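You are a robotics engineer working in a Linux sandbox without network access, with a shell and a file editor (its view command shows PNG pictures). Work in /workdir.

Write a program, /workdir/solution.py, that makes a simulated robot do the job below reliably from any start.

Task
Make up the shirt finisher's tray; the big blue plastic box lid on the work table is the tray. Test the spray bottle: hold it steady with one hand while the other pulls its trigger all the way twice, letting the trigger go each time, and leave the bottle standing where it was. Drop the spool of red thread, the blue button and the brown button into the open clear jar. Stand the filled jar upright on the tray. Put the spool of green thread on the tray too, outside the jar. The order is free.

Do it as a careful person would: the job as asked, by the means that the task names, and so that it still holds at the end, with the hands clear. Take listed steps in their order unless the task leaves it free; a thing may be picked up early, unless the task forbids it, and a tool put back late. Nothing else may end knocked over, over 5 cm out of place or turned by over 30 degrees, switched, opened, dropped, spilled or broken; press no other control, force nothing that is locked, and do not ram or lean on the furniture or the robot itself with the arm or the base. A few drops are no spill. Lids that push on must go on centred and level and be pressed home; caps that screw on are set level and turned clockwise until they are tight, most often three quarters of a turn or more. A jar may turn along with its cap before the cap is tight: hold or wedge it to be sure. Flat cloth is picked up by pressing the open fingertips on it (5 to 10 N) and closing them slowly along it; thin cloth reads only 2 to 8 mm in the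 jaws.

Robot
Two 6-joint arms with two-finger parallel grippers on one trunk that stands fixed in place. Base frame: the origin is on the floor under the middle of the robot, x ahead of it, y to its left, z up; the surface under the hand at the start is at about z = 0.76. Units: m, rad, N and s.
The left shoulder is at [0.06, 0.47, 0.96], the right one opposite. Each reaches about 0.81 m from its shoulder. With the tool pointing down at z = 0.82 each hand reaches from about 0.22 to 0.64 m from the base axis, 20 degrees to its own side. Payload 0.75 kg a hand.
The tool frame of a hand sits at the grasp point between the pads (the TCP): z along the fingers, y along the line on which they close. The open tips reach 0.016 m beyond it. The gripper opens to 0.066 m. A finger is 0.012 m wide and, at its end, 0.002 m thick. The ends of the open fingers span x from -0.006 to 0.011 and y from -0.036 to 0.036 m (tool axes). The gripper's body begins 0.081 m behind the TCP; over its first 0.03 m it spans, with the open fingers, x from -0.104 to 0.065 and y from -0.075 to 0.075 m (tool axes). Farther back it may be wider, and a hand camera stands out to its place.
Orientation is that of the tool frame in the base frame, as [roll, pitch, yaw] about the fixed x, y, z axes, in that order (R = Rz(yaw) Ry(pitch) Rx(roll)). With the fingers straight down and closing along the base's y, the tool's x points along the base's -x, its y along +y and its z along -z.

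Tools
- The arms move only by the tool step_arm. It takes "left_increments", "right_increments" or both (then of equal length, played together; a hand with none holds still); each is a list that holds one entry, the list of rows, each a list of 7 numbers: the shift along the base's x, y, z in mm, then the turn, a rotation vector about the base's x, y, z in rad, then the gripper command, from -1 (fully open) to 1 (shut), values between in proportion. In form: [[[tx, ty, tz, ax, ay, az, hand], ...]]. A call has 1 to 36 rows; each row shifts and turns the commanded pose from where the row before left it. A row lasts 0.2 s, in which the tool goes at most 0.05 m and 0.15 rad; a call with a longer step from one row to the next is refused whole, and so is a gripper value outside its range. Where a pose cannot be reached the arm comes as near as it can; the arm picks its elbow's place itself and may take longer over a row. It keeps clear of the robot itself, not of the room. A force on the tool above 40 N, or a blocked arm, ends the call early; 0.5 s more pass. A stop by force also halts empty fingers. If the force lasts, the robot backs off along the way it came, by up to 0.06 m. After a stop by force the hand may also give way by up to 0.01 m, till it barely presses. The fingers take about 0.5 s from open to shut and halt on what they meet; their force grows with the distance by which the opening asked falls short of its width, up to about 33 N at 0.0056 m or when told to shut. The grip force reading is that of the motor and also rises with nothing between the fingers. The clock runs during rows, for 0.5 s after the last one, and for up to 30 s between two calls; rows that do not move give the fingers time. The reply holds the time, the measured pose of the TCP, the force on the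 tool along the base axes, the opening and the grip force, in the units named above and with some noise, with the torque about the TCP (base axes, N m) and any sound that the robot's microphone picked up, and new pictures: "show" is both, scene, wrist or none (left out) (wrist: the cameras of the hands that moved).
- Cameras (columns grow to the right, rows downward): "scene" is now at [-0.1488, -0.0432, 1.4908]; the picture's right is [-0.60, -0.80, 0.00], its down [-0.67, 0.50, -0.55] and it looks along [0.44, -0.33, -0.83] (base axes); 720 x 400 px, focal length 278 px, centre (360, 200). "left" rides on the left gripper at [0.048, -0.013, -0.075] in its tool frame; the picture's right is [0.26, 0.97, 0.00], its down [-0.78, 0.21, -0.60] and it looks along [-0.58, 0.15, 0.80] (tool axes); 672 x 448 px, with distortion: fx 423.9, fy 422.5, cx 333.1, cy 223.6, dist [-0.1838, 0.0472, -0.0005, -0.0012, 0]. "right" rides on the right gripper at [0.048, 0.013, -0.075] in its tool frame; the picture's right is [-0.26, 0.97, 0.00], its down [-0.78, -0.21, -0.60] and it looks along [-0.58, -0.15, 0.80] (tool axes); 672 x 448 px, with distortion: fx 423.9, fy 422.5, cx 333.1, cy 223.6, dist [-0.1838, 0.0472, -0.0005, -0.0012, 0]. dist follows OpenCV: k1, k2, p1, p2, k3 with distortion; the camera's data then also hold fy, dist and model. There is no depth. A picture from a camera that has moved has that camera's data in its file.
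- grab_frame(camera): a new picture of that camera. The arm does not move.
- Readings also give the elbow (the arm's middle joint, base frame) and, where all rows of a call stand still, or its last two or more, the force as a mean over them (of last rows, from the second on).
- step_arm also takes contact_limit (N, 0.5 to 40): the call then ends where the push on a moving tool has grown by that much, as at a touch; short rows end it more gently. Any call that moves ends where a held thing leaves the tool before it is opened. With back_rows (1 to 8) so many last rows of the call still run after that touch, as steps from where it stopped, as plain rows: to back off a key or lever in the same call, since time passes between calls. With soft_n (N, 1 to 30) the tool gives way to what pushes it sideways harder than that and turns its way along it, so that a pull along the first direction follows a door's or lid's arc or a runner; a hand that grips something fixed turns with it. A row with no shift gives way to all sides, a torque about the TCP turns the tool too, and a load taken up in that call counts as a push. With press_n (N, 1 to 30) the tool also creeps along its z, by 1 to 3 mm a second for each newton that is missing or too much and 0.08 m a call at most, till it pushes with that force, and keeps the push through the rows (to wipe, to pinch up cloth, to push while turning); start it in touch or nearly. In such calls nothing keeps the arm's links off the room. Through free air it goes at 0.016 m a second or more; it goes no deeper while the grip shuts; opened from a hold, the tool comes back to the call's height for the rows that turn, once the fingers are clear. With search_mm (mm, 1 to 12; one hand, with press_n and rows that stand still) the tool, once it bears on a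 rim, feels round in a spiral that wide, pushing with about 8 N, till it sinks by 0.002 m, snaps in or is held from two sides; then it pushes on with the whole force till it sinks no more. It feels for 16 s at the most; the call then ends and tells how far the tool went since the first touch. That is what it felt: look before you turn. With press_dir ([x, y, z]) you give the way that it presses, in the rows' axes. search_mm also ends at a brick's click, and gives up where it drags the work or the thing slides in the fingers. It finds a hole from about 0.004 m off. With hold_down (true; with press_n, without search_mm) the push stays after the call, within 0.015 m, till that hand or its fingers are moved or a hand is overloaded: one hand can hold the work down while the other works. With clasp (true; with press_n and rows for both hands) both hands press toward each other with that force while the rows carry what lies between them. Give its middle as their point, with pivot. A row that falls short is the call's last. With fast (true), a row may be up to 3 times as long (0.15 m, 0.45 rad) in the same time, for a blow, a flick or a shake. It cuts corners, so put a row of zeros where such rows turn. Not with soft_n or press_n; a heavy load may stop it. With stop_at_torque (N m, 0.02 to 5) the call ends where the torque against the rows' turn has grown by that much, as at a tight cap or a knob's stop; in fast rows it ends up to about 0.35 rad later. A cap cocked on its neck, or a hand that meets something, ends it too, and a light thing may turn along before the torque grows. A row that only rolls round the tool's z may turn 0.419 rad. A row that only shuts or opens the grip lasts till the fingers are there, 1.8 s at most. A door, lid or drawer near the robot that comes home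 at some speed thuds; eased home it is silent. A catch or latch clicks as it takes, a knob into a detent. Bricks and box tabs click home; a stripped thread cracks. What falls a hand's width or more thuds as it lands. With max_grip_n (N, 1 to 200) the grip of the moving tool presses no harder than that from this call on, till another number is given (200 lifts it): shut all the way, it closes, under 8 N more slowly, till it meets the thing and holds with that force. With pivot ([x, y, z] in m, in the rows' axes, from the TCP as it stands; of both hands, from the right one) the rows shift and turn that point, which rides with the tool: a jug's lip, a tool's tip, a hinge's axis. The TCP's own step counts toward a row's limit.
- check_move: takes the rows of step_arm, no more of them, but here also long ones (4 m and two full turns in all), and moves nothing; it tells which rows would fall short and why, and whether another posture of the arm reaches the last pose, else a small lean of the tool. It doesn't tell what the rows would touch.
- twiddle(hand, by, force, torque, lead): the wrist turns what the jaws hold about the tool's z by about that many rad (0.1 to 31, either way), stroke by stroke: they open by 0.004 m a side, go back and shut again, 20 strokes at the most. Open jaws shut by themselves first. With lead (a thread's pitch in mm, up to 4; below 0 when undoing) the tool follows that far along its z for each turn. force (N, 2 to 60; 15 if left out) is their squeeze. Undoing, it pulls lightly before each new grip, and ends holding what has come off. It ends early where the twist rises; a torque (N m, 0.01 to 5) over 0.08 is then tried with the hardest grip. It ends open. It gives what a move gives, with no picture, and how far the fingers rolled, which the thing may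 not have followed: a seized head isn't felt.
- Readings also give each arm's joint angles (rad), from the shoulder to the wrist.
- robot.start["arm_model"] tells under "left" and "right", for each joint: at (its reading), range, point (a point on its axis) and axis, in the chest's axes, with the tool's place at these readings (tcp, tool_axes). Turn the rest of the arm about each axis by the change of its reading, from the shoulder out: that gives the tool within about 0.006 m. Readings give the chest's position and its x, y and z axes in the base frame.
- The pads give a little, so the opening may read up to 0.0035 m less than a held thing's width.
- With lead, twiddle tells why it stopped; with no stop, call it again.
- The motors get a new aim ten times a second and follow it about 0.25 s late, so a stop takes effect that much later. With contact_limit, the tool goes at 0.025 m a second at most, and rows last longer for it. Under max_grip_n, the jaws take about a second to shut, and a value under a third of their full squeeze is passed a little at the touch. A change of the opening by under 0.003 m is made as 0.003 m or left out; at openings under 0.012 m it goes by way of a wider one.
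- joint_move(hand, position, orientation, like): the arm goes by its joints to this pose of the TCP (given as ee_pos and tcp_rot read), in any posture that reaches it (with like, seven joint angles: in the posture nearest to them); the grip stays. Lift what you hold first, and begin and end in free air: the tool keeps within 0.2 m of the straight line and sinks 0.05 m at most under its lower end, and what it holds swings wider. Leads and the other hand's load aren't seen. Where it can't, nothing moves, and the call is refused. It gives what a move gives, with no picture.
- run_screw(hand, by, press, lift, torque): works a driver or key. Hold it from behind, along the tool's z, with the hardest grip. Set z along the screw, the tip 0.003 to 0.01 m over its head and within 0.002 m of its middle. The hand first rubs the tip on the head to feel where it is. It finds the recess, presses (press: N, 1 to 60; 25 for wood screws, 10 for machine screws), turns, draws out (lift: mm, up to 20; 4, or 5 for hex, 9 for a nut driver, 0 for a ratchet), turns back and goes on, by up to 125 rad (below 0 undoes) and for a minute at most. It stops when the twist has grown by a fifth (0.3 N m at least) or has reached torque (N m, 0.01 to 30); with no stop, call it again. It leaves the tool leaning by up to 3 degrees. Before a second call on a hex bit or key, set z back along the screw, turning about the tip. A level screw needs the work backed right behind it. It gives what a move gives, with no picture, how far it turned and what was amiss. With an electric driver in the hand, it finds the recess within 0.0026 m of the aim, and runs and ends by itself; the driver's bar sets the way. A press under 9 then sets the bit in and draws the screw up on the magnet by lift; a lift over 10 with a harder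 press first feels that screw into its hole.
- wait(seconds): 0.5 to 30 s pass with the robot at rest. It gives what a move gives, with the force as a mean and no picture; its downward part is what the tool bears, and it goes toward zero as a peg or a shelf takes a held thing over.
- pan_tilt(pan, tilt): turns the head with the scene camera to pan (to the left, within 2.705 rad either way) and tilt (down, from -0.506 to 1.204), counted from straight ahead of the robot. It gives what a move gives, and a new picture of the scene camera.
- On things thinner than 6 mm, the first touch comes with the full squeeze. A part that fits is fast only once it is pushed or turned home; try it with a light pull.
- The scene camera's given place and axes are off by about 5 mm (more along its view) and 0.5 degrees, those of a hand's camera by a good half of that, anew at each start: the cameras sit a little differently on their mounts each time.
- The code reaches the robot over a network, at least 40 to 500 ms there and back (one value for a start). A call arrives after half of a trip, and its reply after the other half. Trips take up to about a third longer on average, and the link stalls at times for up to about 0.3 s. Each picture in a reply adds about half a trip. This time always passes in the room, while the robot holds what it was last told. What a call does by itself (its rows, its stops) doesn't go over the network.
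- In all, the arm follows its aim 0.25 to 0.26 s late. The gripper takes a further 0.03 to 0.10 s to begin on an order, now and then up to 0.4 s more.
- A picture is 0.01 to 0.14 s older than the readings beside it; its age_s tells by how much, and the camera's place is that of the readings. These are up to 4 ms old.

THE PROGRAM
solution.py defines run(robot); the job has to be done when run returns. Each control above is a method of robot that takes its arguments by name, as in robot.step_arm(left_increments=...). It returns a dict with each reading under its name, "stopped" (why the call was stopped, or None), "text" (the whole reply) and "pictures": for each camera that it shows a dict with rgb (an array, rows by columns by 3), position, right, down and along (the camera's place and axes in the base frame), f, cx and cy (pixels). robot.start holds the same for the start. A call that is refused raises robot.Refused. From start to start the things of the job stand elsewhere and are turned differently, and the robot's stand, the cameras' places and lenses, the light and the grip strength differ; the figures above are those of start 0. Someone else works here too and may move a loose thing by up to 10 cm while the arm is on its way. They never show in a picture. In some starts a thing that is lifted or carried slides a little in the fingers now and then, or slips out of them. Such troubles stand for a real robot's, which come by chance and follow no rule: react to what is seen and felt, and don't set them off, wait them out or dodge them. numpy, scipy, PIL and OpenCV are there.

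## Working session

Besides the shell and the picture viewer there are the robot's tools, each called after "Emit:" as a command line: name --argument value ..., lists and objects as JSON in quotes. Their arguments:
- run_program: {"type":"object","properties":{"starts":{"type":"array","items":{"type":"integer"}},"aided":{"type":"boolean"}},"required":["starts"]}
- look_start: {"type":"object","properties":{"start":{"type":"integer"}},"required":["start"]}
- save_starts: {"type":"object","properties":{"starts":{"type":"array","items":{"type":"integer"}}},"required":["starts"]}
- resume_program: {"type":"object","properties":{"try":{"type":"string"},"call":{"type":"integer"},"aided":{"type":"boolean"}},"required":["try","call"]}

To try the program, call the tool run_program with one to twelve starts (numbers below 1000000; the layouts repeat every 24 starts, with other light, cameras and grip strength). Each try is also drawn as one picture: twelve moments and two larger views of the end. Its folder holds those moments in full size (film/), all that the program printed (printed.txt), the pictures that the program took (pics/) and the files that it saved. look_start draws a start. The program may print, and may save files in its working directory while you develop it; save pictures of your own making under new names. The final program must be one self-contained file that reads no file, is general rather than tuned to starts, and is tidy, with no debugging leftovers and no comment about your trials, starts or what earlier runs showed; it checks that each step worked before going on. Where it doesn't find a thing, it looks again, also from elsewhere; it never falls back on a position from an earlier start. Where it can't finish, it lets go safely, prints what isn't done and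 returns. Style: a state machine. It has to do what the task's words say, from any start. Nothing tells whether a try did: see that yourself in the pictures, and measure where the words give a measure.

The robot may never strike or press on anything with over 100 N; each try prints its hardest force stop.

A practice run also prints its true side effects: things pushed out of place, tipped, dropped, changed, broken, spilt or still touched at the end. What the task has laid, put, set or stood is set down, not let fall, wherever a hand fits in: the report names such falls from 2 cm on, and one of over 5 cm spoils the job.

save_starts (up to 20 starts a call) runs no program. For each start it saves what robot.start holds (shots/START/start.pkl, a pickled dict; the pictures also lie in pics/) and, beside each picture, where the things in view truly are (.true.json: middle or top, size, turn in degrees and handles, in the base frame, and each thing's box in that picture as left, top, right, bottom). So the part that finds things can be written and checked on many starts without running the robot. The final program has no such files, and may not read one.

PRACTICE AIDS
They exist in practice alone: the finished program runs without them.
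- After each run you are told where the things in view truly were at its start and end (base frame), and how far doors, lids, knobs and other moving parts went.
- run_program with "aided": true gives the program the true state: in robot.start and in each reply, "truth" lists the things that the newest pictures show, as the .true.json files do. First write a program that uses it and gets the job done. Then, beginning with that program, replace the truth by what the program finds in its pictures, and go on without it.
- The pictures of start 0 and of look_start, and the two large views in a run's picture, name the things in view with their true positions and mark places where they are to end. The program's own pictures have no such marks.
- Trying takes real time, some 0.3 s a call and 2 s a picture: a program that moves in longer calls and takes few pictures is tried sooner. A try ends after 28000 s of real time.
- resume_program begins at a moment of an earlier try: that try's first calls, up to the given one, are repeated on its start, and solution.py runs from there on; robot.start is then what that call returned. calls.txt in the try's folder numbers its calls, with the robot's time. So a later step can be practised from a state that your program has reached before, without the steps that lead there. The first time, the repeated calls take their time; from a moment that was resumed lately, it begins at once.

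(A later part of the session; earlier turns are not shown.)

```bash
cd /workdir; cat dev/p/2_arm.py
```

```text
# ---------------------------------------------------------------- moving an arm

class Arm:
    """One arm. Joint angles are true ones: the readings plus the calibrated offsets."""

    def __init__(self, robot, side):
        self.robot, self.side, self.partner = robot, side, None
        self.errors = np.zeros(12)          # joint offsets, then the camera's shift and turn on its mount
        self.opening = FULL_GAP             # as commanded
        self.load, self.carried = NO_LOAD, None
        self.drift = np.zeros(6)            # which way each joint last ran, from -1 to 1
        self.bias = np.zeros(6)
        self.read(robot.start)
        self.rejoin()
        first = View(robot.start["pictures"][side], self)
        self.stated_mount, self.frame = first.mount, first.filled

    def read(self, reply):
        q, mirror = reply[self.side + "_joint angles"], MIRROR[self.side]
        self.reading = np.array([mirror * q[0], q[1], q[3], mirror * q[4], q[5], mirror * q[6]])
        self.gap = reply[self.side + "_finger_gap"]
        self.force = np.array(reply.get(self.side + "_mean force") or reply[self.side + "_ft_force"])

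    @property
    def q(self):
        return self.reading + self.errors[:6]

    @property
    def pose(self):
        return forward(self.side, self.q)

    @property
    def mount(self):
        return corrected(self.stated_mount, self.errors)

    def solve(self, position, axes):
        return inverse(self.side, position, axes, np.sign(self.q[4]))

    def call(self, control, **arguments):
        try:
            reply = getattr(self.robot, control)(**arguments)
        except self.robot.Refused as refusal:
            raise Failure(f"a move of the {self.side} arm was refused: {refusal}") from None
        self.read(reply)
        self.partner.read(reply)
        return reply

    def lag(self, q):
        """How far the command has to lead the joints to make up for their load and friction."""
        elbow, wrist, tcp, _ = links(self.side, q)
        torque = (7.9 * elbow + 8.9 * wrist + 2.3 * tcp - 19.1 * SHOULDER[self.side]) @ heading(q[0])
        sag = np.array([0, -3.0 * torque, -7, 0, 0, 0])
        friction = np.array([3, 5 + 1.5 * abs(torque), 7.5, 3.5, 4.5, 3])
        return 1e-3 * (sag + friction * self.drift)

    def rejoin(self):
        """Takes up the command again where a stop or a press has left the arm."""
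        self.target, self.bias, self.exact = self.q, np.zeros(6), False
        self.sent = self.command(self.q)

    def command(self, q):
        return forward(self.side, q - self.errors[:6] + self.lag(q) + self.bias)

    def row(self, q):
        self.drift = np.clip(self.drift + (q - self.target) / 0.002, -1, 1)
        self.target = q
        position, axes = self.command(q)
        shift, turn = position - self.sent[0], rotation_vector(axes @ self.sent[1].T)
        self.sent = position, axes
        return [*map(float, 1000 * shift), *map(float, turn), float(1 - 2 * self.opening / FULL_GAP)]

    def follow(self, path, **options):
        """Plays one row for each set of joint angles. Tells whether an asked-for touch ended it."""
        for first in range(0, len(path), 36):
            before = self.sent
            rows = [self.row(q) for q in path[first:first + 36]]
            try:
                reply = self.call("step_arm", **{self.side + "_increments": [rows]}, **options)
            except Failure:
                self.sent, self.target = before, self.q
                raise
            if reply["stopped"] or "press_n" in options:
                self.rejoin()
            if reply["stopped"]:
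                if "as much as was asked" in reply["stopped"]:
                    return True
                raise Failure(f"the {self.side} arm {reply['stopped']}")
        return False

    def leap(self, q):
        """Goes by the joints, which is the way through a straight wrist."""
        position, axes = self.command(q)
        mirror = MIRROR[self.side]
        like = [mirror * q[0], q[1], 0, q[2], mirror * q[3], q[4], mirror * q[5]]
        reply = self.call("joint_move", hand=self.side, position=position.tolist(), like=list(map(float, like)),
                          orientation=Rotation.from_matrix(axes).as_euler("xyz").tolist())
        self.sent, self.target, self.exact = (position, axes), q, True
        if reply["stopped"]:
            self.rejoin()
            raise Failure(f"the {self.side} arm {reply['stopped']}")

    def relax(self):
        """Drops all corrections and, if the command is known only roughly, sets it anew."""
        self.bias = np.zeros(6)
        if not self.exact:
            self.leap(self.q)

    def swing(self, q):
        """Moves on a straight line in joint space."""
        start = self.target
        positions, axes = forward(self.side, between(start, q, 20))
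        way = np.linalg.norm(np.diff(positions, axis=0), axis=1).max()
        turn = np.linalg.norm(rotation_vector(axes[1:] @ np.swapaxes(axes[:-1], 1, 2)), axis=1).max()
        pace = 0.75 if self.carried else 1.0
        count = 2 + 20 * max(way / 0.024, turn / 0.08, np.abs(q - start).max() / 20 / 0.1) / pace
        path = start + eased(count)[:, None] * (q - start)
        straight = np.flatnonzero(np.abs(path[:, 4]) < 0.8 * STRAIGHT_WRIST)
        if len(straight):
            self.follow(path[:straight[0]])
            self.leap(path[min(straight[-1] + 1, len(path) - 1)])
            path = path[straight[-1] + 2:]
        self.follow(path)
        if np.abs(self.q - q).max() > 0.12:
            self.rejoin()
            raise Failure(f"the {self.side} arm did not get where it was sent")

    def slide(self, position, axes=None, step=0.008, **options):
        """Moves the tool on a straight line. Tells whether an asked-for touch ended the move."""
        start, start_axes = forward(self.side, self.target)
        turn = np.zeros(3) if axes is None else rotation_vector(axes @ start_axes.T)
        share = eased(1.5 + max(np.linalg.norm(position - start) / step, np.linalg.norm(turn) / 0.05))[:, None]
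        path = self.solve(start + share * (position - start),
                          Rotation.from_rotvec(share * turn).as_matrix() @ start_axes)
        if not reachable(path).all() or np.abs(np.diff(np.vstack([self.target, path]), axis=0)).max() > 0.5:
            raise Failure(f"the {self.side} arm cannot move straight to {np.round(position, 3)}")
        return self.follow(path, **options)

    def settle(self, tolerance=0.0015):
        """Corrects the command until the tool has come to its target."""
        goal = self.target
        for _ in range(5):
            if np.linalg.norm(self.pose[0] - forward(self.side, goal)[0]) < tolerance:
                return
            error = np.clip(goal - self.q, -0.03, 0.03)
            self.drift = np.clip(self.drift + np.sign(error) * np.maximum(np.abs(error) - 0.001, 0) / 0.004, -1, 1)
            self.bias = np.clip(self.bias + 0.7 * error, -0.05, 0.05)
            self.follow([goal, goal])

    def touch_down(self):
        """Lowers the tool until it, or what it holds, rests on something."""
        for _ in range(6):
            height = self.pose[0][2]
            self.follow([self.target] * 8, press_n=4, press_dir=[0, 0, -1])
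            if height - self.pose[0][2] < 0.001:
                return
        raise Failure(f"the {self.side} hand found nothing to rest on")

    def open(self, gap=FULL_GAP, steps=1):
        self.load, self.carried = NO_LOAD, None
        for self.opening in np.linspace(self.gap, min(gap, FULL_GAP), steps + 1)[1:]:
            self.follow([self.target])

    def shut(self, force):
        self.opening = 0.0
        self.follow([self.target] * 8, max_grip_n=force)

    def photograph(self):
        return View(self.robot.grab_frame(camera=self.side)["pictures"][self.side], self)



def move_together(arms, states):
    """Plays one row for each state, which holds the joint angles and the bias of each arm."""
    rows = {arm: [] for arm in arms}
    for state in states:
        for arm, (q, bias) in zip(arms, state):
            arm.bias = bias
            rows[arm].append(arm.row(q))
    try:
        stopped = arms[0].call("step_arm", **{arm.side + "_increments": [rows[arm]] for arm in arms})["stopped"]
    except Failure as failure:
        stopped = str(failure)
    if stopped:
        for arm in arms:
            arm.rejoin()
            arm.relax()
        raise Failure(stopped)
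```

```bash
cd /workdir; cat dev/p/3_view.py
```

```text
# ---------------------------------------------------------------- pictures and calibration

FOCAL, SIZE = 423.0, (780, 490)         # of the pictures, once they are rid of distortion
CENTRE = np.array(SIZE) / 2
FINGER_APEX = np.array([[0.0083, -0.0335, 0.0155], [0.0083, 0.0335, 0.0155]])
# Corners of the two convex parts of a finger, y counted from its pad.
FINGER_OUTLINE = [1e-3 * np.array(corners) for corners in (
    [[9, -1, 17], [-2, -1, 17], [9, 3, 17], [-2, 3, 17], [21, -1, -45], [-16, -1, -45], [21, 27, -45], [-16, 27, -45],
     [-22, -1, -70], [-22, 27, -70]],
    [[20, -1, -36], [20, 27, -36], [28, -1, -45], [28, 27, -45], [32, -1, -60], [32, 27, -60],
     [-16, -1, -60], [-16, 27, -60]])]


class View:
    """A hand camera's picture, with the camera's calibrated place."""

    def __init__(self, picture, arm):
        self.arm, self.reading, self.gap, self.load = arm, arm.reading, arm.gap, arm.load
        tcp, axes = forward(arm.side, arm.reading)
        u, _, v = np.linalg.svd(np.column_stack([picture[key] for key in ("right", "down", "along")]))
        self.mount = (np.array(picture["position"]) - tcp) @ axes, axes.T @ u @ v
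        lens = np.array([[picture["f"], 0, picture["cx"]], [0, picture.get("fy", picture["f"]), picture["cy"]], [0, 0, 1]])
        ideal = np.array([[FOCAL, 0, CENTRE[0]], [0, FOCAL, CENTRE[1]], [0, 0, 1]])
        maps = cv2.initUndistortRectifyMap(lens, np.array(picture.get("dist", [0] * 5), float), None, ideal,
                                           SIZE, cv2.CV_32FC1)
        raw = np.ascontiguousarray(picture["rgb"], np.uint8)
        self.rgb = cv2.remap(raw, *maps, cv2.INTER_CUBIC, borderMode=cv2.BORDER_REPLICATE)
        self.filled = cv2.erode(cv2.remap(np.ones(raw.shape[:2], np.uint8), *maps, cv2.INTER_NEAREST), np.ones((5, 5)),
                                borderValue=0)
        self.other_arm = arm.partner and arm_spheres(arm.partner.side, arm.partner.q, arm.partner.gap)
        self.maps = {}
        self.renew()

    def camera(self, errors):
        """Place and axes of the camera, in the tool frame and in the base frame, for these errors."""
        place, turned = corrected(self.mount, errors)
        tcp, axes = forward(self.arm.side, self.reading + errors[:6])
        return (place, turned), (tcp + axes @ place, axes @ turned)

    def renew(self):
        """Applies the arm's calibration and marks the pixels that the robot itself leaves free."""
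        in_tool, (self.position, self.axes) = self.camera(self.arm.errors)
        self.free = hand_window(self.filled, in_tool, self.gap, self.load)
        if self.other_arm:
            for centre, radius in zip((self.other_arm[0] - self.position) @ self.axes, self.other_arm[1]):
                if centre[2] > max(radius, 0.6 * np.hypot(*centre[:2])):
                    pixel = CENTRE + FOCAL * centre[:2] / centre[2]
                    size = FOCAL * radius * np.linalg.norm(centre) / centre[2] ** 2
                    cv2.circle(self.free, pixel.astype(int).tolist(), int(size), 0, -1)

    def unmasked(self):
        """The same view, with the fingers and their load not masked out."""
        view = copy.copy(self)
        view.free = self.filled
        return view

    def project(self, points):
        return project(points, self.position, self.axes)


def corrected(mount, errors):
    return mount[0] + errors[6:9], Rotation.from_rotvec(errors[9:]).as_matrix() @ mount[1]


def hand_window(frame, mount, gap, load):
    """The frame without the pixels that the fingers and their load cover."""
    free = frame.copy()
    parts = [(part + [0, gap / 2, 0]) * [1, sign, 1] for part in FINGER_OUTLINE for sign in (-1, 1)]
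    for part in filter(len, parts + [load]):
        cv2.fillConvexPoly(free, cv2.convexHull(project(part, *mount).astype(np.int32)), 0)
    return cv2.erode(free, np.ones((5, 5)))


def project(points, position, axes):
    local = (points - position) @ axes
    return CENTRE + FOCAL * local[..., :2] / np.maximum(local[..., 2:], 0.005)


def sample(image, pixels):
    pixels = pixels.astype(np.float32)
    return cv2.remap(image, pixels[..., 0], pixels[..., 1], cv2.INTER_LINEAR)


def rays(pixels):
    flat = (np.asarray(pixels, float) - CENTRE) / FOCAL
    return unit(np.concatenate([flat, np.ones_like(flat[..., :1])], -1))


def finger_apexes(views):
    """Pixels of the open fingers' outermost corners: they stay dark in all pictures of one hand."""
    bright = np.sort([view.rgb.max(2) for view in views], axis=0)[-2]
    expected = project(FINGER_APEX, *views[0].mount)
    dark = (cv2.GaussianBlur(bright, (0, 0), 1) < 0.5 * (40 + np.median(bright[:100]))).astype(np.uint8)
    dark = cv2.morphologyEx(dark, cv2.MORPH_OPEN, np.ones((3, 3)))
    pixels = np.argwhere(dark)[:, ::-1]
    found = []
    for apex, other in (expected, expected[::-1]):
        near = pixels[np.linalg.norm(pixels - apex, axis=1) < 70]
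        if not len(near):
            return None
        found.append(near[np.argmax(near @ [0.5 * np.sign(other[0] - apex[0]), -1])])
    return np.array(found, float)


def features(view):
    """Distinct spots of the picture as laid flat on the table: their places, rays and descriptions."""
    x, y = np.arange(0.1, 0.95, 0.001), np.arange(-0.7, 0.6, 0.001)
    grid = np.column_stack(combinations(x, y, TABLE + 0.02)).reshape(len(x), len(y), 3)
    pixels = view.project(grid)
    flat = sample(cv2.cvtColor(view.rgb, cv2.COLOR_RGB2GRAY), pixels)
    mask = sample(view.free, pixels) * (np.linalg.norm(grid - view.position, axis=2) < 0.75)
    sift = cv2.SIFT_create(1500, contrastThreshold=0.008, enable_precise_upscale=True)
    points = {point.pt: point for point in sift.detect(flat, cv2.erode(mask, np.ones((9, 9))))}
    if len(points) < 10:
        return None
    for point in points.values():
        point.angle = 0
    points, words = sift.compute(flat, list(points.values()))
    places = grid[0, 0] + 0.001 * np.array([[point.pt[1], point.pt[0], 0] for point in points])
    return places, rays(view.project(places)), np.sqrt(words / words.sum(1, keepdims=True))


def match_features(views):
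    """Pairs of rays to the same spot: the two views' numbers and the two directions."""
    found = [(k, *some) for k, some in enumerate(map(features, views)) if some]
    pairs = []
    for (i, places_i, rays_i, words_i), (j, places_j, rays_j, words_j) in itertools.combinations(found, 2):
        if np.linalg.norm(views[i].position - views[j].position) > 0.03:
            likeness = words_i @ words_j.T * (cdist(places_i, places_j) < 0.08)
            best = likeness.argmax(1)
            second, first = np.sqrt(np.maximum(2 - 2 * np.partition(likeness, -2, axis=1)[:, -2:], 0)).T
            good = np.flatnonzero((first < np.minimum(0.8 * second, 0.45)) & (likeness.argmax(0)[best] == np.arange(len(best))))
            pairs += [(i, j, *rays_i[k], *rays_j[best[k]]) for k in good[np.argsort(first[good] / second[good])[:40]]]
    pairs = np.reshape(pairs, (-1, 8))
    return pairs[:, 0].astype(int), pairs[:, 1].astype(int), pairs[:, 2:5], pairs[:, 5:]


def calibrate(arms, views, matches, marks=()):
    """Fits the joint offsets and camera mounts so that all pictures agree; returns how many matches do.

    marks holds, for spots of known height, that height and the (view, pixel) sightings.
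    """
    spread = np.tile([0.02, 0.007, 0.007, 0.03, 0.03, 0.03] + [0.004] * 3 + [0.004] * 3, (len(arms), 1))
    own = [[view for view in views if view.arm is arm and view.gap > FULL_GAP - 0.001] for arm in arms]
    apexes = [finger_apexes(some) if len(some) > 2 else None for some in own]
    first, second, first_rays, second_rays = matches

    def misses(x):
        errors = dict(zip(arms, x.reshape(spread.shape) * spread))
        cameras = {view: view.camera(errors[view.arm]) for view in views}
        positions, axes = (np.array([cameras[view][1][k] for view in views]) for k in (0, 1))
        a = np.einsum("nij,nj->ni", axes[first], first_rays)
        b = np.einsum("nij,nj->ni", axes[second], second_rays)
        baseline = unit(positions[second] - positions[first])
        across_a, across_b = np.cross(baseline, a), np.cross(baseline, b)
        epipolar = FOCAL * (across_a * b).sum(1) / np.sqrt((across_a ** 2 + across_b ** 2).sum(1) + 1e-9)
        rest = [np.zeros(0)]
        for some, apex in zip(own, apexes):
            if apex is not None:
                rest.append((project(FINGER_APEX, *cameras[some[0]][0]) - apex).ravel())
        for z, sightings in marks:
            spots = []
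            for view, pixel in sightings:
                position, turned = cameras[view][1]
                direction = turned @ rays(pixel)
                spots.append((position + direction * (z - position[2]) / direction[2])[:2])
            rest.append(2000 * (spots - np.mean(spots, axis=0)).ravel())
        return epipolar, np.concatenate(rest)

    x = (np.array([arm.errors for arm in arms]) / spread).ravel()
    for scale in (7, 4, 2.5, 1.5, 1) if marks else (30, 20, 12, 7, 4, 2.5, 1.5, 1, 1):
        epipolar, rest = misses(x)
        weights = 0.7 / scale / (1 + (epipolar / scale) ** 2)
        rest_weights = 1 / np.sqrt(1 + (rest / (2 * scale)) ** 2)

        def residuals(trial):
            epipolar, rest = misses(trial)
            return np.r_[weights * epipolar, rest_weights * rest, trial]

        x = least_squares(residuals, x, max_nfev=3).x
    for arm, errors in zip(arms, x.reshape(spread.shape) * spread):
        arm.target = arm.target + (errors - arm.errors)[:6]
        arm.errors = errors
    for view in views:
        view.renew()
    return int((np.abs(misses(x)[0]) < 1).sum())
```

```bash
cd /workdir; cat dev/p/4_things.py
```

```text
# ---------------------------------------------------------------- the things and how they are found

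TRAY_HALF, TRAY_CORNER, TRAY_TOP, TRAY_FLOOR = np.array([0.14, 0.18]), 0.05, 0.023, 0.019
SPOOL_HEIGHT, SPOOL_RADIUS, JAR_HEIGHT = 0.043, 0.014, 0.132
TRIGGER_PIVOT, TRIGGER_TRAVEL = np.array([0.035, 0.0, 0.233]), np.radians(20)


def lathe(*rings):
    """Corners of a round part, from (height, radius) pairs in mm."""
    circle = heading(np.linspace(0, 2 * np.pi, 32, endpoint=False))
    return 1e-3 * np.vstack([radius * circle + height * UP for height, radius in rings])


def slab(width, *corners):
    """Corners of a flat part, from its width and its (x, z) outline in mm."""
    return 1e-3 * np.array([[x, y, z] for x, z in corners for y in (-width / 2, width / 2)])


def spool(thread, flange, thickness):
    top = 1000 * SPOOL_HEIGHT
    return [(lathe((0, 14), (thickness, 14)), flange), (lathe((thickness, 12), (top - thickness, 12)), thread),
            (lathe((top - thickness, 14), (top, 14)), flange)]


def tray_slab():
    corners = lathe((1, 1000 * TRAY_CORNER), (1000 * TRAY_TOP, 1000 * TRAY_CORNER))
    return corners + np.sign(corners + 1e-9) * np.r_[TRAY_HALF - TRAY_CORNER, 0]


# Convex parts of each thing, with their colours. The spray bottle's nozzle points along its x.
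SHAPES = {
    "tray": [(tray_slab(), "blue")],
    "bottle": [(lathe((0, 32), (100, 34), (130, 34), (155, 30), (163, 28), (171, 22), (178, 17)), "clear"),
               (lathe((185, 18), (204, 18)), "navy"),
               (slab(23.5, (-30, 222), (-21, 243), (-7, 251.5), (46, 251.5), (46, 233), (10, 233)), "plain"),
               (slab(23.5, (-30, 222), (-23, 218), (12, 218), (18, 233)), "plain"),
               (lathe((46, 7.2), (59, 7.2))[:, ::-1] + 0.2415 * UP, "navy"),
               (slab(11, (31, 233), (41, 233), (42, 205), (36, 205)), "navy"),
               (slab(11, (36, 205), (42, 205), (50, 184), (46, 182)), "navy")],
    "jar": [(lathe((0, 31), (6, 35), (101, 35), (104, 24)), "clear"),
            (lathe((104, 22.5), (133, 24)), "clear"), (lathe((133, 23.5)), "clear")],
    "red spool": spool("red", "plain", 2),
    "green spool": spool("green", "wood", 6),
    "blue button": [(lathe((2, 11), (3.5, 11)), "blue")],
    "brown button": [(lathe((2, 11), (3.5, 11)), "brown")],
}
NAMES = list(SHAPES)
SHAPES["sprayer"] = SHAPES["bottle"][1:]
# The colour that gives each thing away, its height and the width of its patch.
TELLTALES = {"tray": ("blue", 0.02, 0.28), "bottle": ("navy", 0.194, 0.034),
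             "red spool": ("red", 0.018, 0.022), "green spool": ("green", 0.018, 0.022),
             "blue button": ("blue", 0.003, 0.02), "brown button": ("brown", 0.003, 0.02)}
# Edge strength and share of the right colour from which on a thing counts as seen.
LEAST_MATCH = {"tray": (1.15, 0.1), "bottle": (0.85, 0.2), "sprayer": (0.7, 0.3), "jar": (0.7, 0.0),
               "spool": (0.8, 0.1), "button": (1.0, 0.1)}


class Thing:
    """A thing of the job: place is the spot under its middle, on what it stands on."""

    def __init__(self, name, place, yaw=0.0, lying=False):
        self.name, self.place, self.yaw, self.lying = name, np.array(place, float), yaw, lying
        self.kind = name.split()[-1]
        self.reach = {"tray": 0.18, "bottle": 0.06, "jar": 0.035}.get(self.kind, 0.02)
        self.height = max(corners[:, 2].max() for corners, _ in SHAPES[name])
        self.match = self.edge = self.colour = self.shown = 0.0

    def moved(self, shift=(0, 0, 0), turn=0.0):
        return Thing(self.name, self.place + shift, self.yaw + turn, self.lying)

    def parts(self):
        axes, origin = spin(2, self.yaw), self.place
        if self.lying:
            axes = axes @ spin(1, np.pi / 2)
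            origin = origin + SPOOL_RADIUS * UP - SPOOL_HEIGHT / 2 * axes[:, 2]
        return [(origin + corners @ axes.T, colour) for corners, colour in SHAPES[self.name]]

    def blocks(self):
        def part(low, high, radius, half=(0, 0), ahead=0.0):
            return block(self.place + ahead * heading(self.yaw), self.place[2] + np.array([low, high]), half, radius, self.yaw)

        if self.kind == "tray":
            return [part(0, TRAY_TOP, TRAY_CORNER, TRAY_HALF - TRAY_CORNER)]
        if self.kind == "bottle":
            return [part(0, 0.13, 0.035), part(0.13, 0.168, 0.032), part(0.168, 0.22, 0.02),
                    part(0.216, 0.252, 0.011, (0.036, 0), 0.014), part(0.181, 0.22, 0.007, (0.003, 0), 0.041)]
        if self.kind == "jar":
            return [part(0, 0.103, 0.035), part(0.103, JAR_HEIGHT, 0.0235)]
        if self.kind == "button":
            return [part(0, 0.004, 0.011)]
        if self.lying:
            return [part(0, 2 * SPOOL_RADIUS, 0, (SPOOL_HEIGHT / 2, SPOOL_RADIUS))]
        return [part(0, SPOOL_HEIGHT, SPOOL_RADIUS)]


def ramp(value, low, high):
    return np.clip((value - low) / (high - low), 0, 1)


def colour_map(view, colour):
    """How much each pixel has of this colour, from 0 to 1."""
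    if colour not in view.maps:
        red, green, blue = np.moveaxis(np.log(cv2.GaussianBlur(view.rgb, (0, 0), 0.8).astype(np.float32) + 8), 2, 0)
        warm, yellow = red - green, green - blue
        view.maps[colour] = {
            "blue": lambda: ramp(-warm - yellow, 0.2, 0.55) * ramp(-warm, 0.03, 0.15),
            "navy": lambda: ramp(-yellow, 0.2, 0.45) * ramp(-warm / np.maximum(-yellow, 0.1), 0.5, 0.3),
            "red": lambda: ramp(warm, 0.35, 0.7) * ramp(yellow, 0.35, 0.15),
            "green": lambda: ramp(-warm, 0.03, 0.2) * ramp(yellow, 0.15, 0.4),
            "wood": lambda: ramp(warm, 0.05, 0.15) * ramp(yellow, 0.2, 0.35),
            "brown": lambda: ramp(warm, 0.12, 0.28) * ramp(yellow, 0.05, 0.15) * ramp(green, 5.1, 4.8),
        }[colour]()
    return view.maps[colour]


def slope_map(view, blur):
    """The products xx, xy and yy of the picture's slopes, averaged over the colours."""
    if blur not in view.maps:
        smooth = cv2.GaussianBlur(view.rgb.astype(np.float32), (0, 0), blur)
        x, y = (cv2.Sobel(smooth, cv2.CV_32F, *order, scale=blur / 8) for order in ((1, 0), (0, 1)))
        view.maps[blur] = np.dstack([(x * x).mean(2), (x * y).mean(2), (y * y).mean(2)])
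    return view.maps[blur]


def outline(thing, view, others=(), spacing=4.0):
    """Spots on the edges that the view should show, the edges' outward normals and their parts' colours."""
    parts = [(corners, colour, True) for corners, colour in thing.parts()]
    parts += [(*part, False) for other in others for part in other.parts()]
    parts.sort(key=lambda part: np.linalg.norm(part[0].mean(0) - view.position))
    spots, normals, colours, covers = [np.zeros((0, 3))], [np.zeros((0, 2))], [], []
    for corners, colour, wanted in parts:
        if ((corners - view.position) @ view.axes[:, 2]).min() < 0.02:
            continue
        pixels = view.project(corners)
        hull = cv2.convexHull(pixels.astype(np.float32), returnPoints=False).ravel()
        sides = pixels[np.roll(hull, -1)] - pixels[hull]
        outward = unit(sides[:, ::-1] * [1, -1])
        if wanted:
            lengths = np.linalg.norm(sides, axis=1)
            at = np.linspace(0, lengths.sum(), int(np.clip(lengths.sum() / spacing, 8, 120)), endpoint=False)
            side = np.searchsorted(np.cumsum(lengths), at, side="right")
            share = 1 - (np.cumsum(lengths)[side] - at) / lengths[side]
            edge = corners[hull[side]] + share[:, None] * (corners[np.roll(hull, -1)[side]] - corners[hull[side]])
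            inner = view.project(edge) - 1.5 * outward[side]
            seen = np.ones(len(edge), bool)
            for cover_normals, cover_levels in covers:
                seen &= (inner @ cover_normals.T > cover_levels).any(1)
            spots.append(edge[seen])
            normals.append(outward[side][seen])
            colours += [colour] * seen.sum()
        if colour != "clear" or not wanted:
            covers.append((outward, (outward * pixels[hull]).sum(1)))
    return np.vstack(spots), np.vstack(normals), np.array(colours)


def agreement(thing, view, steps, others=(), blur=0.9, spacing=4.0):
    """For each step (x, y, z, turn) of the thing: how many of its edge spots are in sight, how strong the
    picture's edges are there, how many should and do have their part's colour, and which share is in sight."""
    spots, normals, colours = outline(thing, view, others, spacing)
    sums = np.zeros((5, len(steps)))
    if not len(spots):
        return sums
    arms = spots - thing.place
    moved = spots + steps[:, None, :3] + steps[:, 3, None, None] * np.cross(UP, arms)
    pixels = view.project(moved)
    free = sample(view.free, pixels)
    xx, xy, yy = np.moveaxis(sample(slope_map(view, blur), pixels), 2, 0)
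    across = xx * normals[:, 0] ** 2 + 2 * xy * normals[:, 0] * normals[:, 1] + yy * normals[:, 1] ** 2
    edge = np.sqrt(np.maximum(across, 0)) - np.sqrt(np.maximum(xx + yy - across, 0))
    sums[0], sums[1] = free.sum(1), (free * np.sign(edge) * np.log1p(np.abs(edge) / 1.5)).sum(1)
    sums[4] = free.mean(1)
    for colour in set(colours) - {"clear", "plain"}:
        some = colours == colour
        sums[2] += free[:, some].sum(1)
        sums[3] += (free[:, some] * sample(colour_map(view, colour), pixels[:, some] - 2.2 * normals[some])).sum(1)
    return sums


def align(thing, views, span, count, others=(), turn=0.0, blur=0.9, spacing=4.0, plane=LEVEL):
    """The thing at the best of count by count places within span (and of some turns within turn)."""
    offsets = np.linspace(-span, span, count)
    a, b, turns = combinations(offsets, offsets, np.linspace(-turn, turn, 7) if turn else [0.0])
    steps = np.c_[np.c_[a, b] @ plane, turns]
    seen, edges, due, coloured, shown = sum(agreement(thing, view, steps, others, blur, spacing) for view in views)
    edge, colour = edges / (seen + 10), coloured / (due + 5)
    best = np.argmax(edge + colour)
    found = thing.moved(steps[best, :3], turns[best])
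    found.edge, found.colour, found.shown = edge[best], colour[best], shown[best]
    found.match = (found.edge + found.colour) * min(found.shown, 1.0)
    return found


def refine(thing, views, span, others=(), plane=LEVEL):
    """The thing at its best place near the given one, in the plane of two directions."""
    pixel = min(np.linalg.norm(view.position - thing.place) for view in views) / FOCAL
    turning = thing.lying or thing.kind in ("bottle", "tray")
    while span > 0.4 * pixel:
        step = max(min(span / 4, 3 * pixel), span / 12)
        turn = 1.5 * span / thing.reach if turning else 0.0
        thing = align(thing, views, span, 2 * int(np.ceil(span / step)) + 1, others, turn,
                      blur=2.0 if step > 1.5 * pixel else 0.9, plane=plane)
        span = min(span / 2.5, 1.3 * step)
    return thing


def colour_peaks(name, views, low, high, count):
    """The places between low and high where the views best agree on a patch of the thing's colour."""
    colour, height, width = TELLTALES[name]
    cell = min(0.01, width / 8)
    x, y = (np.arange(a - width, b + width, cell) for a, b in zip(low, high))
    grid = np.column_stack(combinations(x, y, TABLE + height)).reshape(len(x), len(y), 3)
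    total, seen = np.zeros((2, len(x), len(y)), np.float32)
    for view in views:
        pixels = view.project(grid)
        free = sample(view.free, pixels)
        total += free * sample(colour_map(view, colour), pixels)
        seen += free
    if name == "tray":
        score = cv2.blur((total - 0.35 * seen) / (seen + 0.2), (2 * TRAY_HALF[::-1] / cell).astype(int).tolist())
    else:
        share = total / (seen + 0.5)
        score = cv2.GaussianBlur(share, (0, 0), 0.3 * width / cell) - cv2.GaussianBlur(share, (0, 0), width / cell)
    inside = ((grid[..., :2] >= low) & (grid[..., :2] <= high)).all(-1)
    peaks = (score == cv2.dilate(score, np.ones((7, 7)))) & (score > 0.03) & inside
    return [np.r_[spot[:2], TABLE] for spot in grid[peaks][np.argsort(-score[peaks])[:count]]]


def tray_overhang(tray, place):
    """How far a place lies outside of the tray's edge (inside: below zero)."""
    return float(distances(np.r_[place[:2], TABLE], [np.r_[tray.blocks()[0][:2], -1, 2, tray.blocks()[0][4:]]]))


def convincing(thing):
    edge, colour = LEAST_MATCH[thing.kind]
    return thing.edge >= edge and thing.colour >= colour


def in_sight(thing, view, others=()):
    """The share of the thing's edges that the view shows."""
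    return agreement(thing, view, np.zeros((1, 4)), others)[0, 0] / max(len(outline(thing, view)[0]), 1)


def search(name, views, low, high, known):
    """The thing's likeliest pose between low and high, or None. known holds the other things."""
    others = [thing for thing in known.values() if thing.name not in (name, "tray")]
    if name == "jar":
        places = np.column_stack(combinations(*(np.arange(a + 0.02, b + 0.02, 0.04) for a, b in zip(low, high)), TABLE))
        span, count = 0.02, 11
    elif name == "tray":
        places, span, count = colour_peaks(name, views, low, high, 2), 0.04, 13
    else:
        places, span, count = colour_peaks(name, views, low, high, 3), 0.01, 7
    poses = {"bottle": [(yaw, False) for yaw in np.arange(16) * np.pi / 8],
             "tray": [(yaw, False) for yaw in np.arange(-4, 4) * np.pi / 8],
             "spool": [(0.0, False)] + [(yaw, True) for yaw in np.arange(8) * np.pi / 8]}
    guesses = []
    for place in places:
        if name != "tray" and "tray" in known and tray_overhang(known["tray"], place) < -0.01:
            place = place + TRAY_FLOOR * UP
        near = [view for view in views if np.abs(view.project(place + 0.05 * UP) - CENTRE).max() < 450]
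        for yaw, lying in poses.get(name.split()[-1], [(0.0, False)]) if near else []:
            guesses.append(align(Thing(name, place, yaw, lying), near, span, count, turn=0.17 * (name in poses),
                                 blur=2.0, spacing=8.0))
    if name != "tray":
        guesses = [guess for guess in guesses
                   if all(np.linalg.norm((guess.place - other.place)[:2]) > 0.8 * min(other.reach + guess.reach, 0.07) - 0.016
                          for other in others)]
    guesses.sort(key=lambda guess: -guess.match)
    found = [refine(guess, views, span / 2, others) for guess in guesses[:4]]
    least_shown = {"jar": 1.3, "tray": 0.6}.get(name, 0.9)
    found = [thing for thing in found if convincing(thing) and thing.shown > least_shown]
    return max(found, key=lambda thing: thing.match, default=None)


def landmarks(things, views):
    """The tops of the buttons, the standing spools and the bottle: their heights and where each view shows them."""
    marks = []
    for thing in things:
        height = {"button": 0.003, "spool": 0.7 * SPOOL_HEIGHT, "bottle": 0.22}.get(thing.kind)
        if height and not thing.lying:
            others = [other for other in things if other is not thing and other.name != "tray"]
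            mark = Thing("sprayer", thing.place, thing.yaw) if thing.kind == "bottle" else thing
            seen = [(view, refine(mark, [view], 0.012, others)) for view in views if in_sight(mark, view, others) > 0.85]
            sightings = [(view, view.project(found.place + height * UP)) for view, found in seen if convincing(found)]
            if len(sightings) > 2:
                marks.append((thing.place[2] + height, sightings))
    return marks
```

```bash
cd /workdir; cat dev/p/5_plan.py
```

```text
# ---------------------------------------------------------------- planning moves

MARGIN = 0.025                          # kept between the arms and everything else on their way
JOINT_WEIGHTS = np.array([1, 1, 0.8, 0.35, 0.4, 0.25])
PARKED = {side: np.array([-0.1 * mirror, -0.55, 1.85, 0, 1.55, 0]) for side, mirror in MIRROR.items()}
WORK_LOW, WORK_HIGH = np.array([0.21, -0.62]), np.array([0.72, 0.16])     # where things are looked for


class Planner:
    """Moves the arms round what is known to stand on the table."""

    def __init__(self, robot):
        self.arms = [Arm(robot, "right"), Arm(robot, "left")]
        self.arms[0].partner, self.arms[1].partner = self.arms[::-1]
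        self.things = {}
        self.random = np.random.default_rng(0)

    def obstacles(self):
        """Blocks by name. Until the things are known, the whole table counts as taken."""
        blocks = {"table": [block((0, 0), (0, TABLE), (2, 2))],
                  "robot": [block((-0.2, 0), (0, 0.835), (0.378, 0.7)), block((-0.25, 0), (0, 1.6), (0.3, 0.2))]
                  + [block(shoulder, (0, 1.02), corner=0.075) for shoulder in SHOULDER.values()]}
        if not all(name in self.things for name in ("bottle", "jar", "tray")):
            blocks["unknown"] = [block((1.2, 0), (0, 1.015), (1, 2))]
            return blocks
        edge = max(thing.place[1] + thing.reach for thing in self.things.values()) + 0.05
        blocks["laundry"] = [block((1.2, edge + 1), (0, 0.83), (1, 1)), block((1.2, edge + 1.22), (0, 0.94), (1, 1))]
        carried = [arm.carried for arm in self.arms]
        blocks.update({name: thing.blocks() for name, thing in self.things.items() if thing not in carried})
        return blocks

    def clearance(self, arm, q, gap=None, load=None, touching=(), partner=None):
        """Least distance of the arm from all obstacles; its fingers and load may meet those in touching."""
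        gap, load = arm.gap if gap is None else gap, arm.load if load is None else load
        blocks = self.obstacles()
        other = arm_spheres(arm.partner.side, *(partner or (arm.partner.q, arm.partner.gap)))
        centres, radii = arm_spheres(arm.side, np.reshape(q, (-1, 6)), gap, load)
        near = np.linalg.norm(np.clip(other[0], centres.min((0, 1)), centres.max((0, 1))) - other[0], axis=1) < 0.16
        blocks["partner"] = [block(c, (c[2], c[2]), skin=r) for c, r in zip(other[0][near], other[1][near])]
        front = len(load) + 2 * len(FINGER)
        everything = sum(blocks.values(), [])
        untouched = sum((some for name, some in blocks.items() if name not in touching), [])
        least = [np.minimum((distances(part[:, :front], untouched) - radii[:front]).min(1),
                            (distances(part[:, front:], everything) - radii[front:]).min(1))
                 for part in np.array_split(centres, 1 + len(centres) // 300)]
        return np.concatenate(least).reshape(np.shape(q)[:-1])

    def find_route(self, arm, ends, tolls, joints, weights, samples, touching=()):
        """A route from the first of the ends to one of the others, by way of sampled states, and that goal's
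        number. joints turns states into joint angles."""
        end_room = self.clearance(arm, joints(ends), touching=touching) - 0.002

        def roomy(states):
            q = joints(states)
            good = reachable(q)
            needed = np.minimum(MARGIN, (end_room + 0.04 * cdist(states * weights, ends * weights)).min(1))
            if good.any():
                good[good] = self.clearance(arm, q[good], touching=touching) >= needed[good]
            return good

        def passable(a, b):
            states = between(a, b, 2 + np.linalg.norm((b - a) * weights) / 0.025)
            return np.abs(np.diff(joints(states), axis=0)).max() < 0.3 and roomy(states).all()

        for states in itertools.chain([ends[:0]], samples):
            nodes = np.vstack([ends, states[roomy(states)][:450]])
            route = shortest_route(nodes, tolls, weights, passable)
            if route:
                return nodes[route], route[-1] - 1
        raise Failure(f"no free route for the {arm.side} arm")

    def travel(self, arm, goal):
        """Takes the arm through free air to these joint angles."""
        def samples():
            for count, spread in ((200, 0.3), (900, 0.5), (900, 0.9)):
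                along = arm.q + self.random.uniform(-0.3, 1.3, (count, 1)).clip(0, 1) * (goal - arm.q)
                scatter = (self.random.normal(size=(count, 6)) - [0, 1, 0, 0, 0, 0]) * self.random.uniform(0, spread, (count, 1))
                states = np.clip(along + scatter, JOINT_LOW, JOINT_HIGH)
                yield states[np.abs(states[:, 4]) > STRAIGHT_WRIST]

        arm.relax()
        route, _ = self.find_route(arm, np.array([arm.q, goal]), [0.0], lambda q: q, JOINT_WEIGHTS, samples())
        for q in route[1:]:
            arm.swing(q)

    def carry(self, arm, tcps, axes, tolls, tilt):
        """Takes what the arm holds, as low as possible, to above one of these poses, and returns its number.
        Only a spool may lean on the way."""
        def joints(states):
            return arm.solve(states[:, :3], pointing(states[:, 3], states[:, 4]))

        def samples():
            for rise, lean in ((0, 0), (0, 0.7), (0.04, 0.7), (0.1, 0.7), (0.16, 0.7), (0.24, 0.7)):
                spread = [0.13, 0.13, 0, 0.9, lean * (arm.carried.kind == "spool")]
                some = ends[self.random.integers(1, len(ends), 2500)]
                along = ends[0] + self.random.uniform(-0.2, 1.2, (2500, 1)).clip(0, 1) * (some - ends[0])
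                scatter = self.random.normal(size=(2500, 5)) * self.random.uniform(0, 1, (2500, 1)) * spread
                up = np.array([0, 0, rise, 0, 0])
                yield np.vstack([ends + share * up for share in (0.3, 0.6, 1) if rise] + [along + scatter + up])

        arm.relax()
        position, now = forward(arm.side, arm.target)
        start = np.r_[position, yaw_of(now), tilt]
        goals = np.tile(start, (len(tcps), 1))
        goals[:, :2], goals[:, 3] = tcps[:, :2], yaw_of(axes)
        usable = np.flatnonzero(reachable(joints(goals)))
        if not len(usable):
            raise Failure("there is no place to set it down")
        ends = np.vstack([start, goals[usable]])
        swings = np.linspace(arm.target, joints(ends[1:]), 12)      # which way round the joints can turn the tool
        ends[1:, 3] = np.unwrap(yaw_of(forward(arm.side, swings)[1]), axis=0)[-1]
        route, goal = self.find_route(arm, ends, tolls[usable], joints, np.array([2, 2, 4, 0.2, 0.4]), samples(),
                                      ("table",) if arm.carried.kind == "bottle" else ("table", "tray"))
        for a, b in zip(route, route[1:]):
            count = 2 + max(np.linalg.norm(b[:3] - a[:3]) / 0.014, np.linalg.norm(b[3:] - a[3:]) / 0.06)
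            arm.follow(joints(a + eased(count)[:, None] * (b - a)))
        return usable[goal]

    def park(self, arm):
        if np.abs(arm.q - PARKED[arm.side]).max() > 0.1:
            self.travel(arm, PARKED[arm.side])

    @staticmethod
    def effort(arm, q):
        """How far the arm is from these postures."""
        return np.linalg.norm(np.nan_to_num(q - arm.q) * JOINT_WEIGHTS, axis=-1)

    def rate(self, arm, tcp, axes, offsets, bend, gap, touching, partner=None):
        """For tool poses that each come with a chain of offsets: the joint angles, and how well they serve."""
        q = inverse(arm.side, np.array([tcp + offset for offset in offsets]), axes, bend)
        good = reachable(q).all(0) & (np.abs(np.diff(np.nan_to_num(q), axis=0)).max((0, 2)) < 0.7)
        merit = np.full(len(good), -np.inf)
        if good.any():
            some = q[:, good]
            partner = partner or (PARKED[arm.partner.side], FULL_GAP)
            room = self.clearance(arm, some, gap, NO_LOAD, touching, partner).min(0)
            strain = (3 * np.maximum(0.6 - np.abs(some[..., 4]), 0) + 3 * np.maximum(0.9 - some[..., 2], 0)
                      + 2 * np.maximum(np.abs(some[..., [3, 5]]) - 2.4, 0).sum(-1) + 0.1 * np.abs(some[..., 3])).max(0)
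            merit[good] = np.where(room > 0.004, 14 * np.sqrt(np.clip(room, 0, 0.022)) - strain, -np.inf)
        return q, merit

    def vantages(self, arm, spot, distance, slant, partner=None, count=1500):
        """Free postures from which the camera sees the spot above the fingers."""
        lean, side, yaw = self.random.uniform([slant[0], -np.pi, -np.pi], [slant[1], np.pi, np.pi], (count, 3)).T
        sight = arm.mount[1] @ rays(CENTRE - [0, 125])
        upright = Rotation.align_vectors([-UP], [sight])[0].as_matrix()
        axes = spin(2, side) @ spin(1, lean) @ spin(2, yaw) @ upright
        cameras = spot - self.random.uniform(*distance, (count, 1)) * (axes @ sight)
        q = inverse(arm.side, cameras - axes @ arm.mount[0], axes, 1)
        q = q[reachable(q) & (np.abs(q[:, 0]) < 1.6) & (q[:, 1] > -0.7) & (np.abs(q[:, 3]) < 1.4) & (q[:, 4] > 0.45)]
        return q[self.clearance(arm, q, partner=partner) > MARGIN + 0.005] if len(q) else q

    def survey(self, arm, spots, earlier=()):
        """One picture of each spot, in postures that differ as much as possible."""
        self.park(arm.partner)
        chosen = []
        taken = [view.reading for view in earlier if view.arm is arm] or [arm.q]
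        weights = np.array([2, 2, 2, 1, 1.5, 0.5])
        for spot in spots:
            q = self.vantages(arm, np.r_[spot, TABLE + 0.04], (0.32, 0.46), (0.3, 0.7))
            if len(q):
                chosen.append(q[cdist(q * weights, np.array(taken + chosen) * weights).min(1).argmax()])
        views = []
        while chosen:
            self.travel(arm, chosen.pop(self.effort(arm, np.array(chosen)).argmin()))
            views.append(arm.photograph())
        return views

    def look(self, things, earlier, distance=(0.3, 0.45), slant=(0.2, 0.7)):
        """A picture that shows as many of the things as possible, from elsewhere than the earlier ones."""
        marks = np.array([[thing.place, thing.place + thing.height * UP] for thing in things])
        middle = marks.mean((0, 1))
        tall = [thing for thing in self.things.values() if thing.kind in ("bottle", "jar")]
        best = -np.inf, None, None
        for arm in self.arms:
            partner = PARKED[arm.partner.side], FULL_GAP
            q = np.vstack([self.vantages(arm, spot, distance, slant, partner, 700)
                           for spot in (middle, marks[0].mean(0))])
            if not len(q):
                continue
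            tcp, axes = forward(arm.side, q)
            cameras = tcp + axes @ arm.mount[0]
            pixels = project(marks.reshape(1, -1, 3), cameras[:, None], axes @ arm.mount[1])
            window = cv2.erode(hand_window(arm.frame, arm.mount, arm.gap, NO_LOAD), np.ones((45, 45)), borderValue=0)
            shown = sample(window, pixels).reshape(len(q), -1, 2).min(2)
            merit = np.zeros(len(q))
            for k, thing in enumerate(things):
                screens = sum((other.blocks() for other in tall if other.name != thing.name), [block((0, 0), (0, 0))])
                line = marks[k].mean(0) + np.linspace(0, 1, 20)[:, None] * (cameras[:, None] - marks[k].mean(0))
                merit += shown[:, k] * np.where(distances(line, screens).min(1) > 0.012, 1, 0.4)
            merit -= 0.35 * (self.effort(arm, q) + self.effort(arm.partner, partner[0]))
            if earlier:
                merit += 5 * np.minimum(cdist(cameras, [view.position for view in earlier]).min(1), 0.15)
            if merit.max() > best[0]:
                best = merit.max(), arm, q[merit.argmax()]
        _, arm, q = best
        if arm is None:
            raise Failure("no place to look from")
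        self.park(arm.partner)
        self.travel(arm, q)
        return arm.photograph()
```

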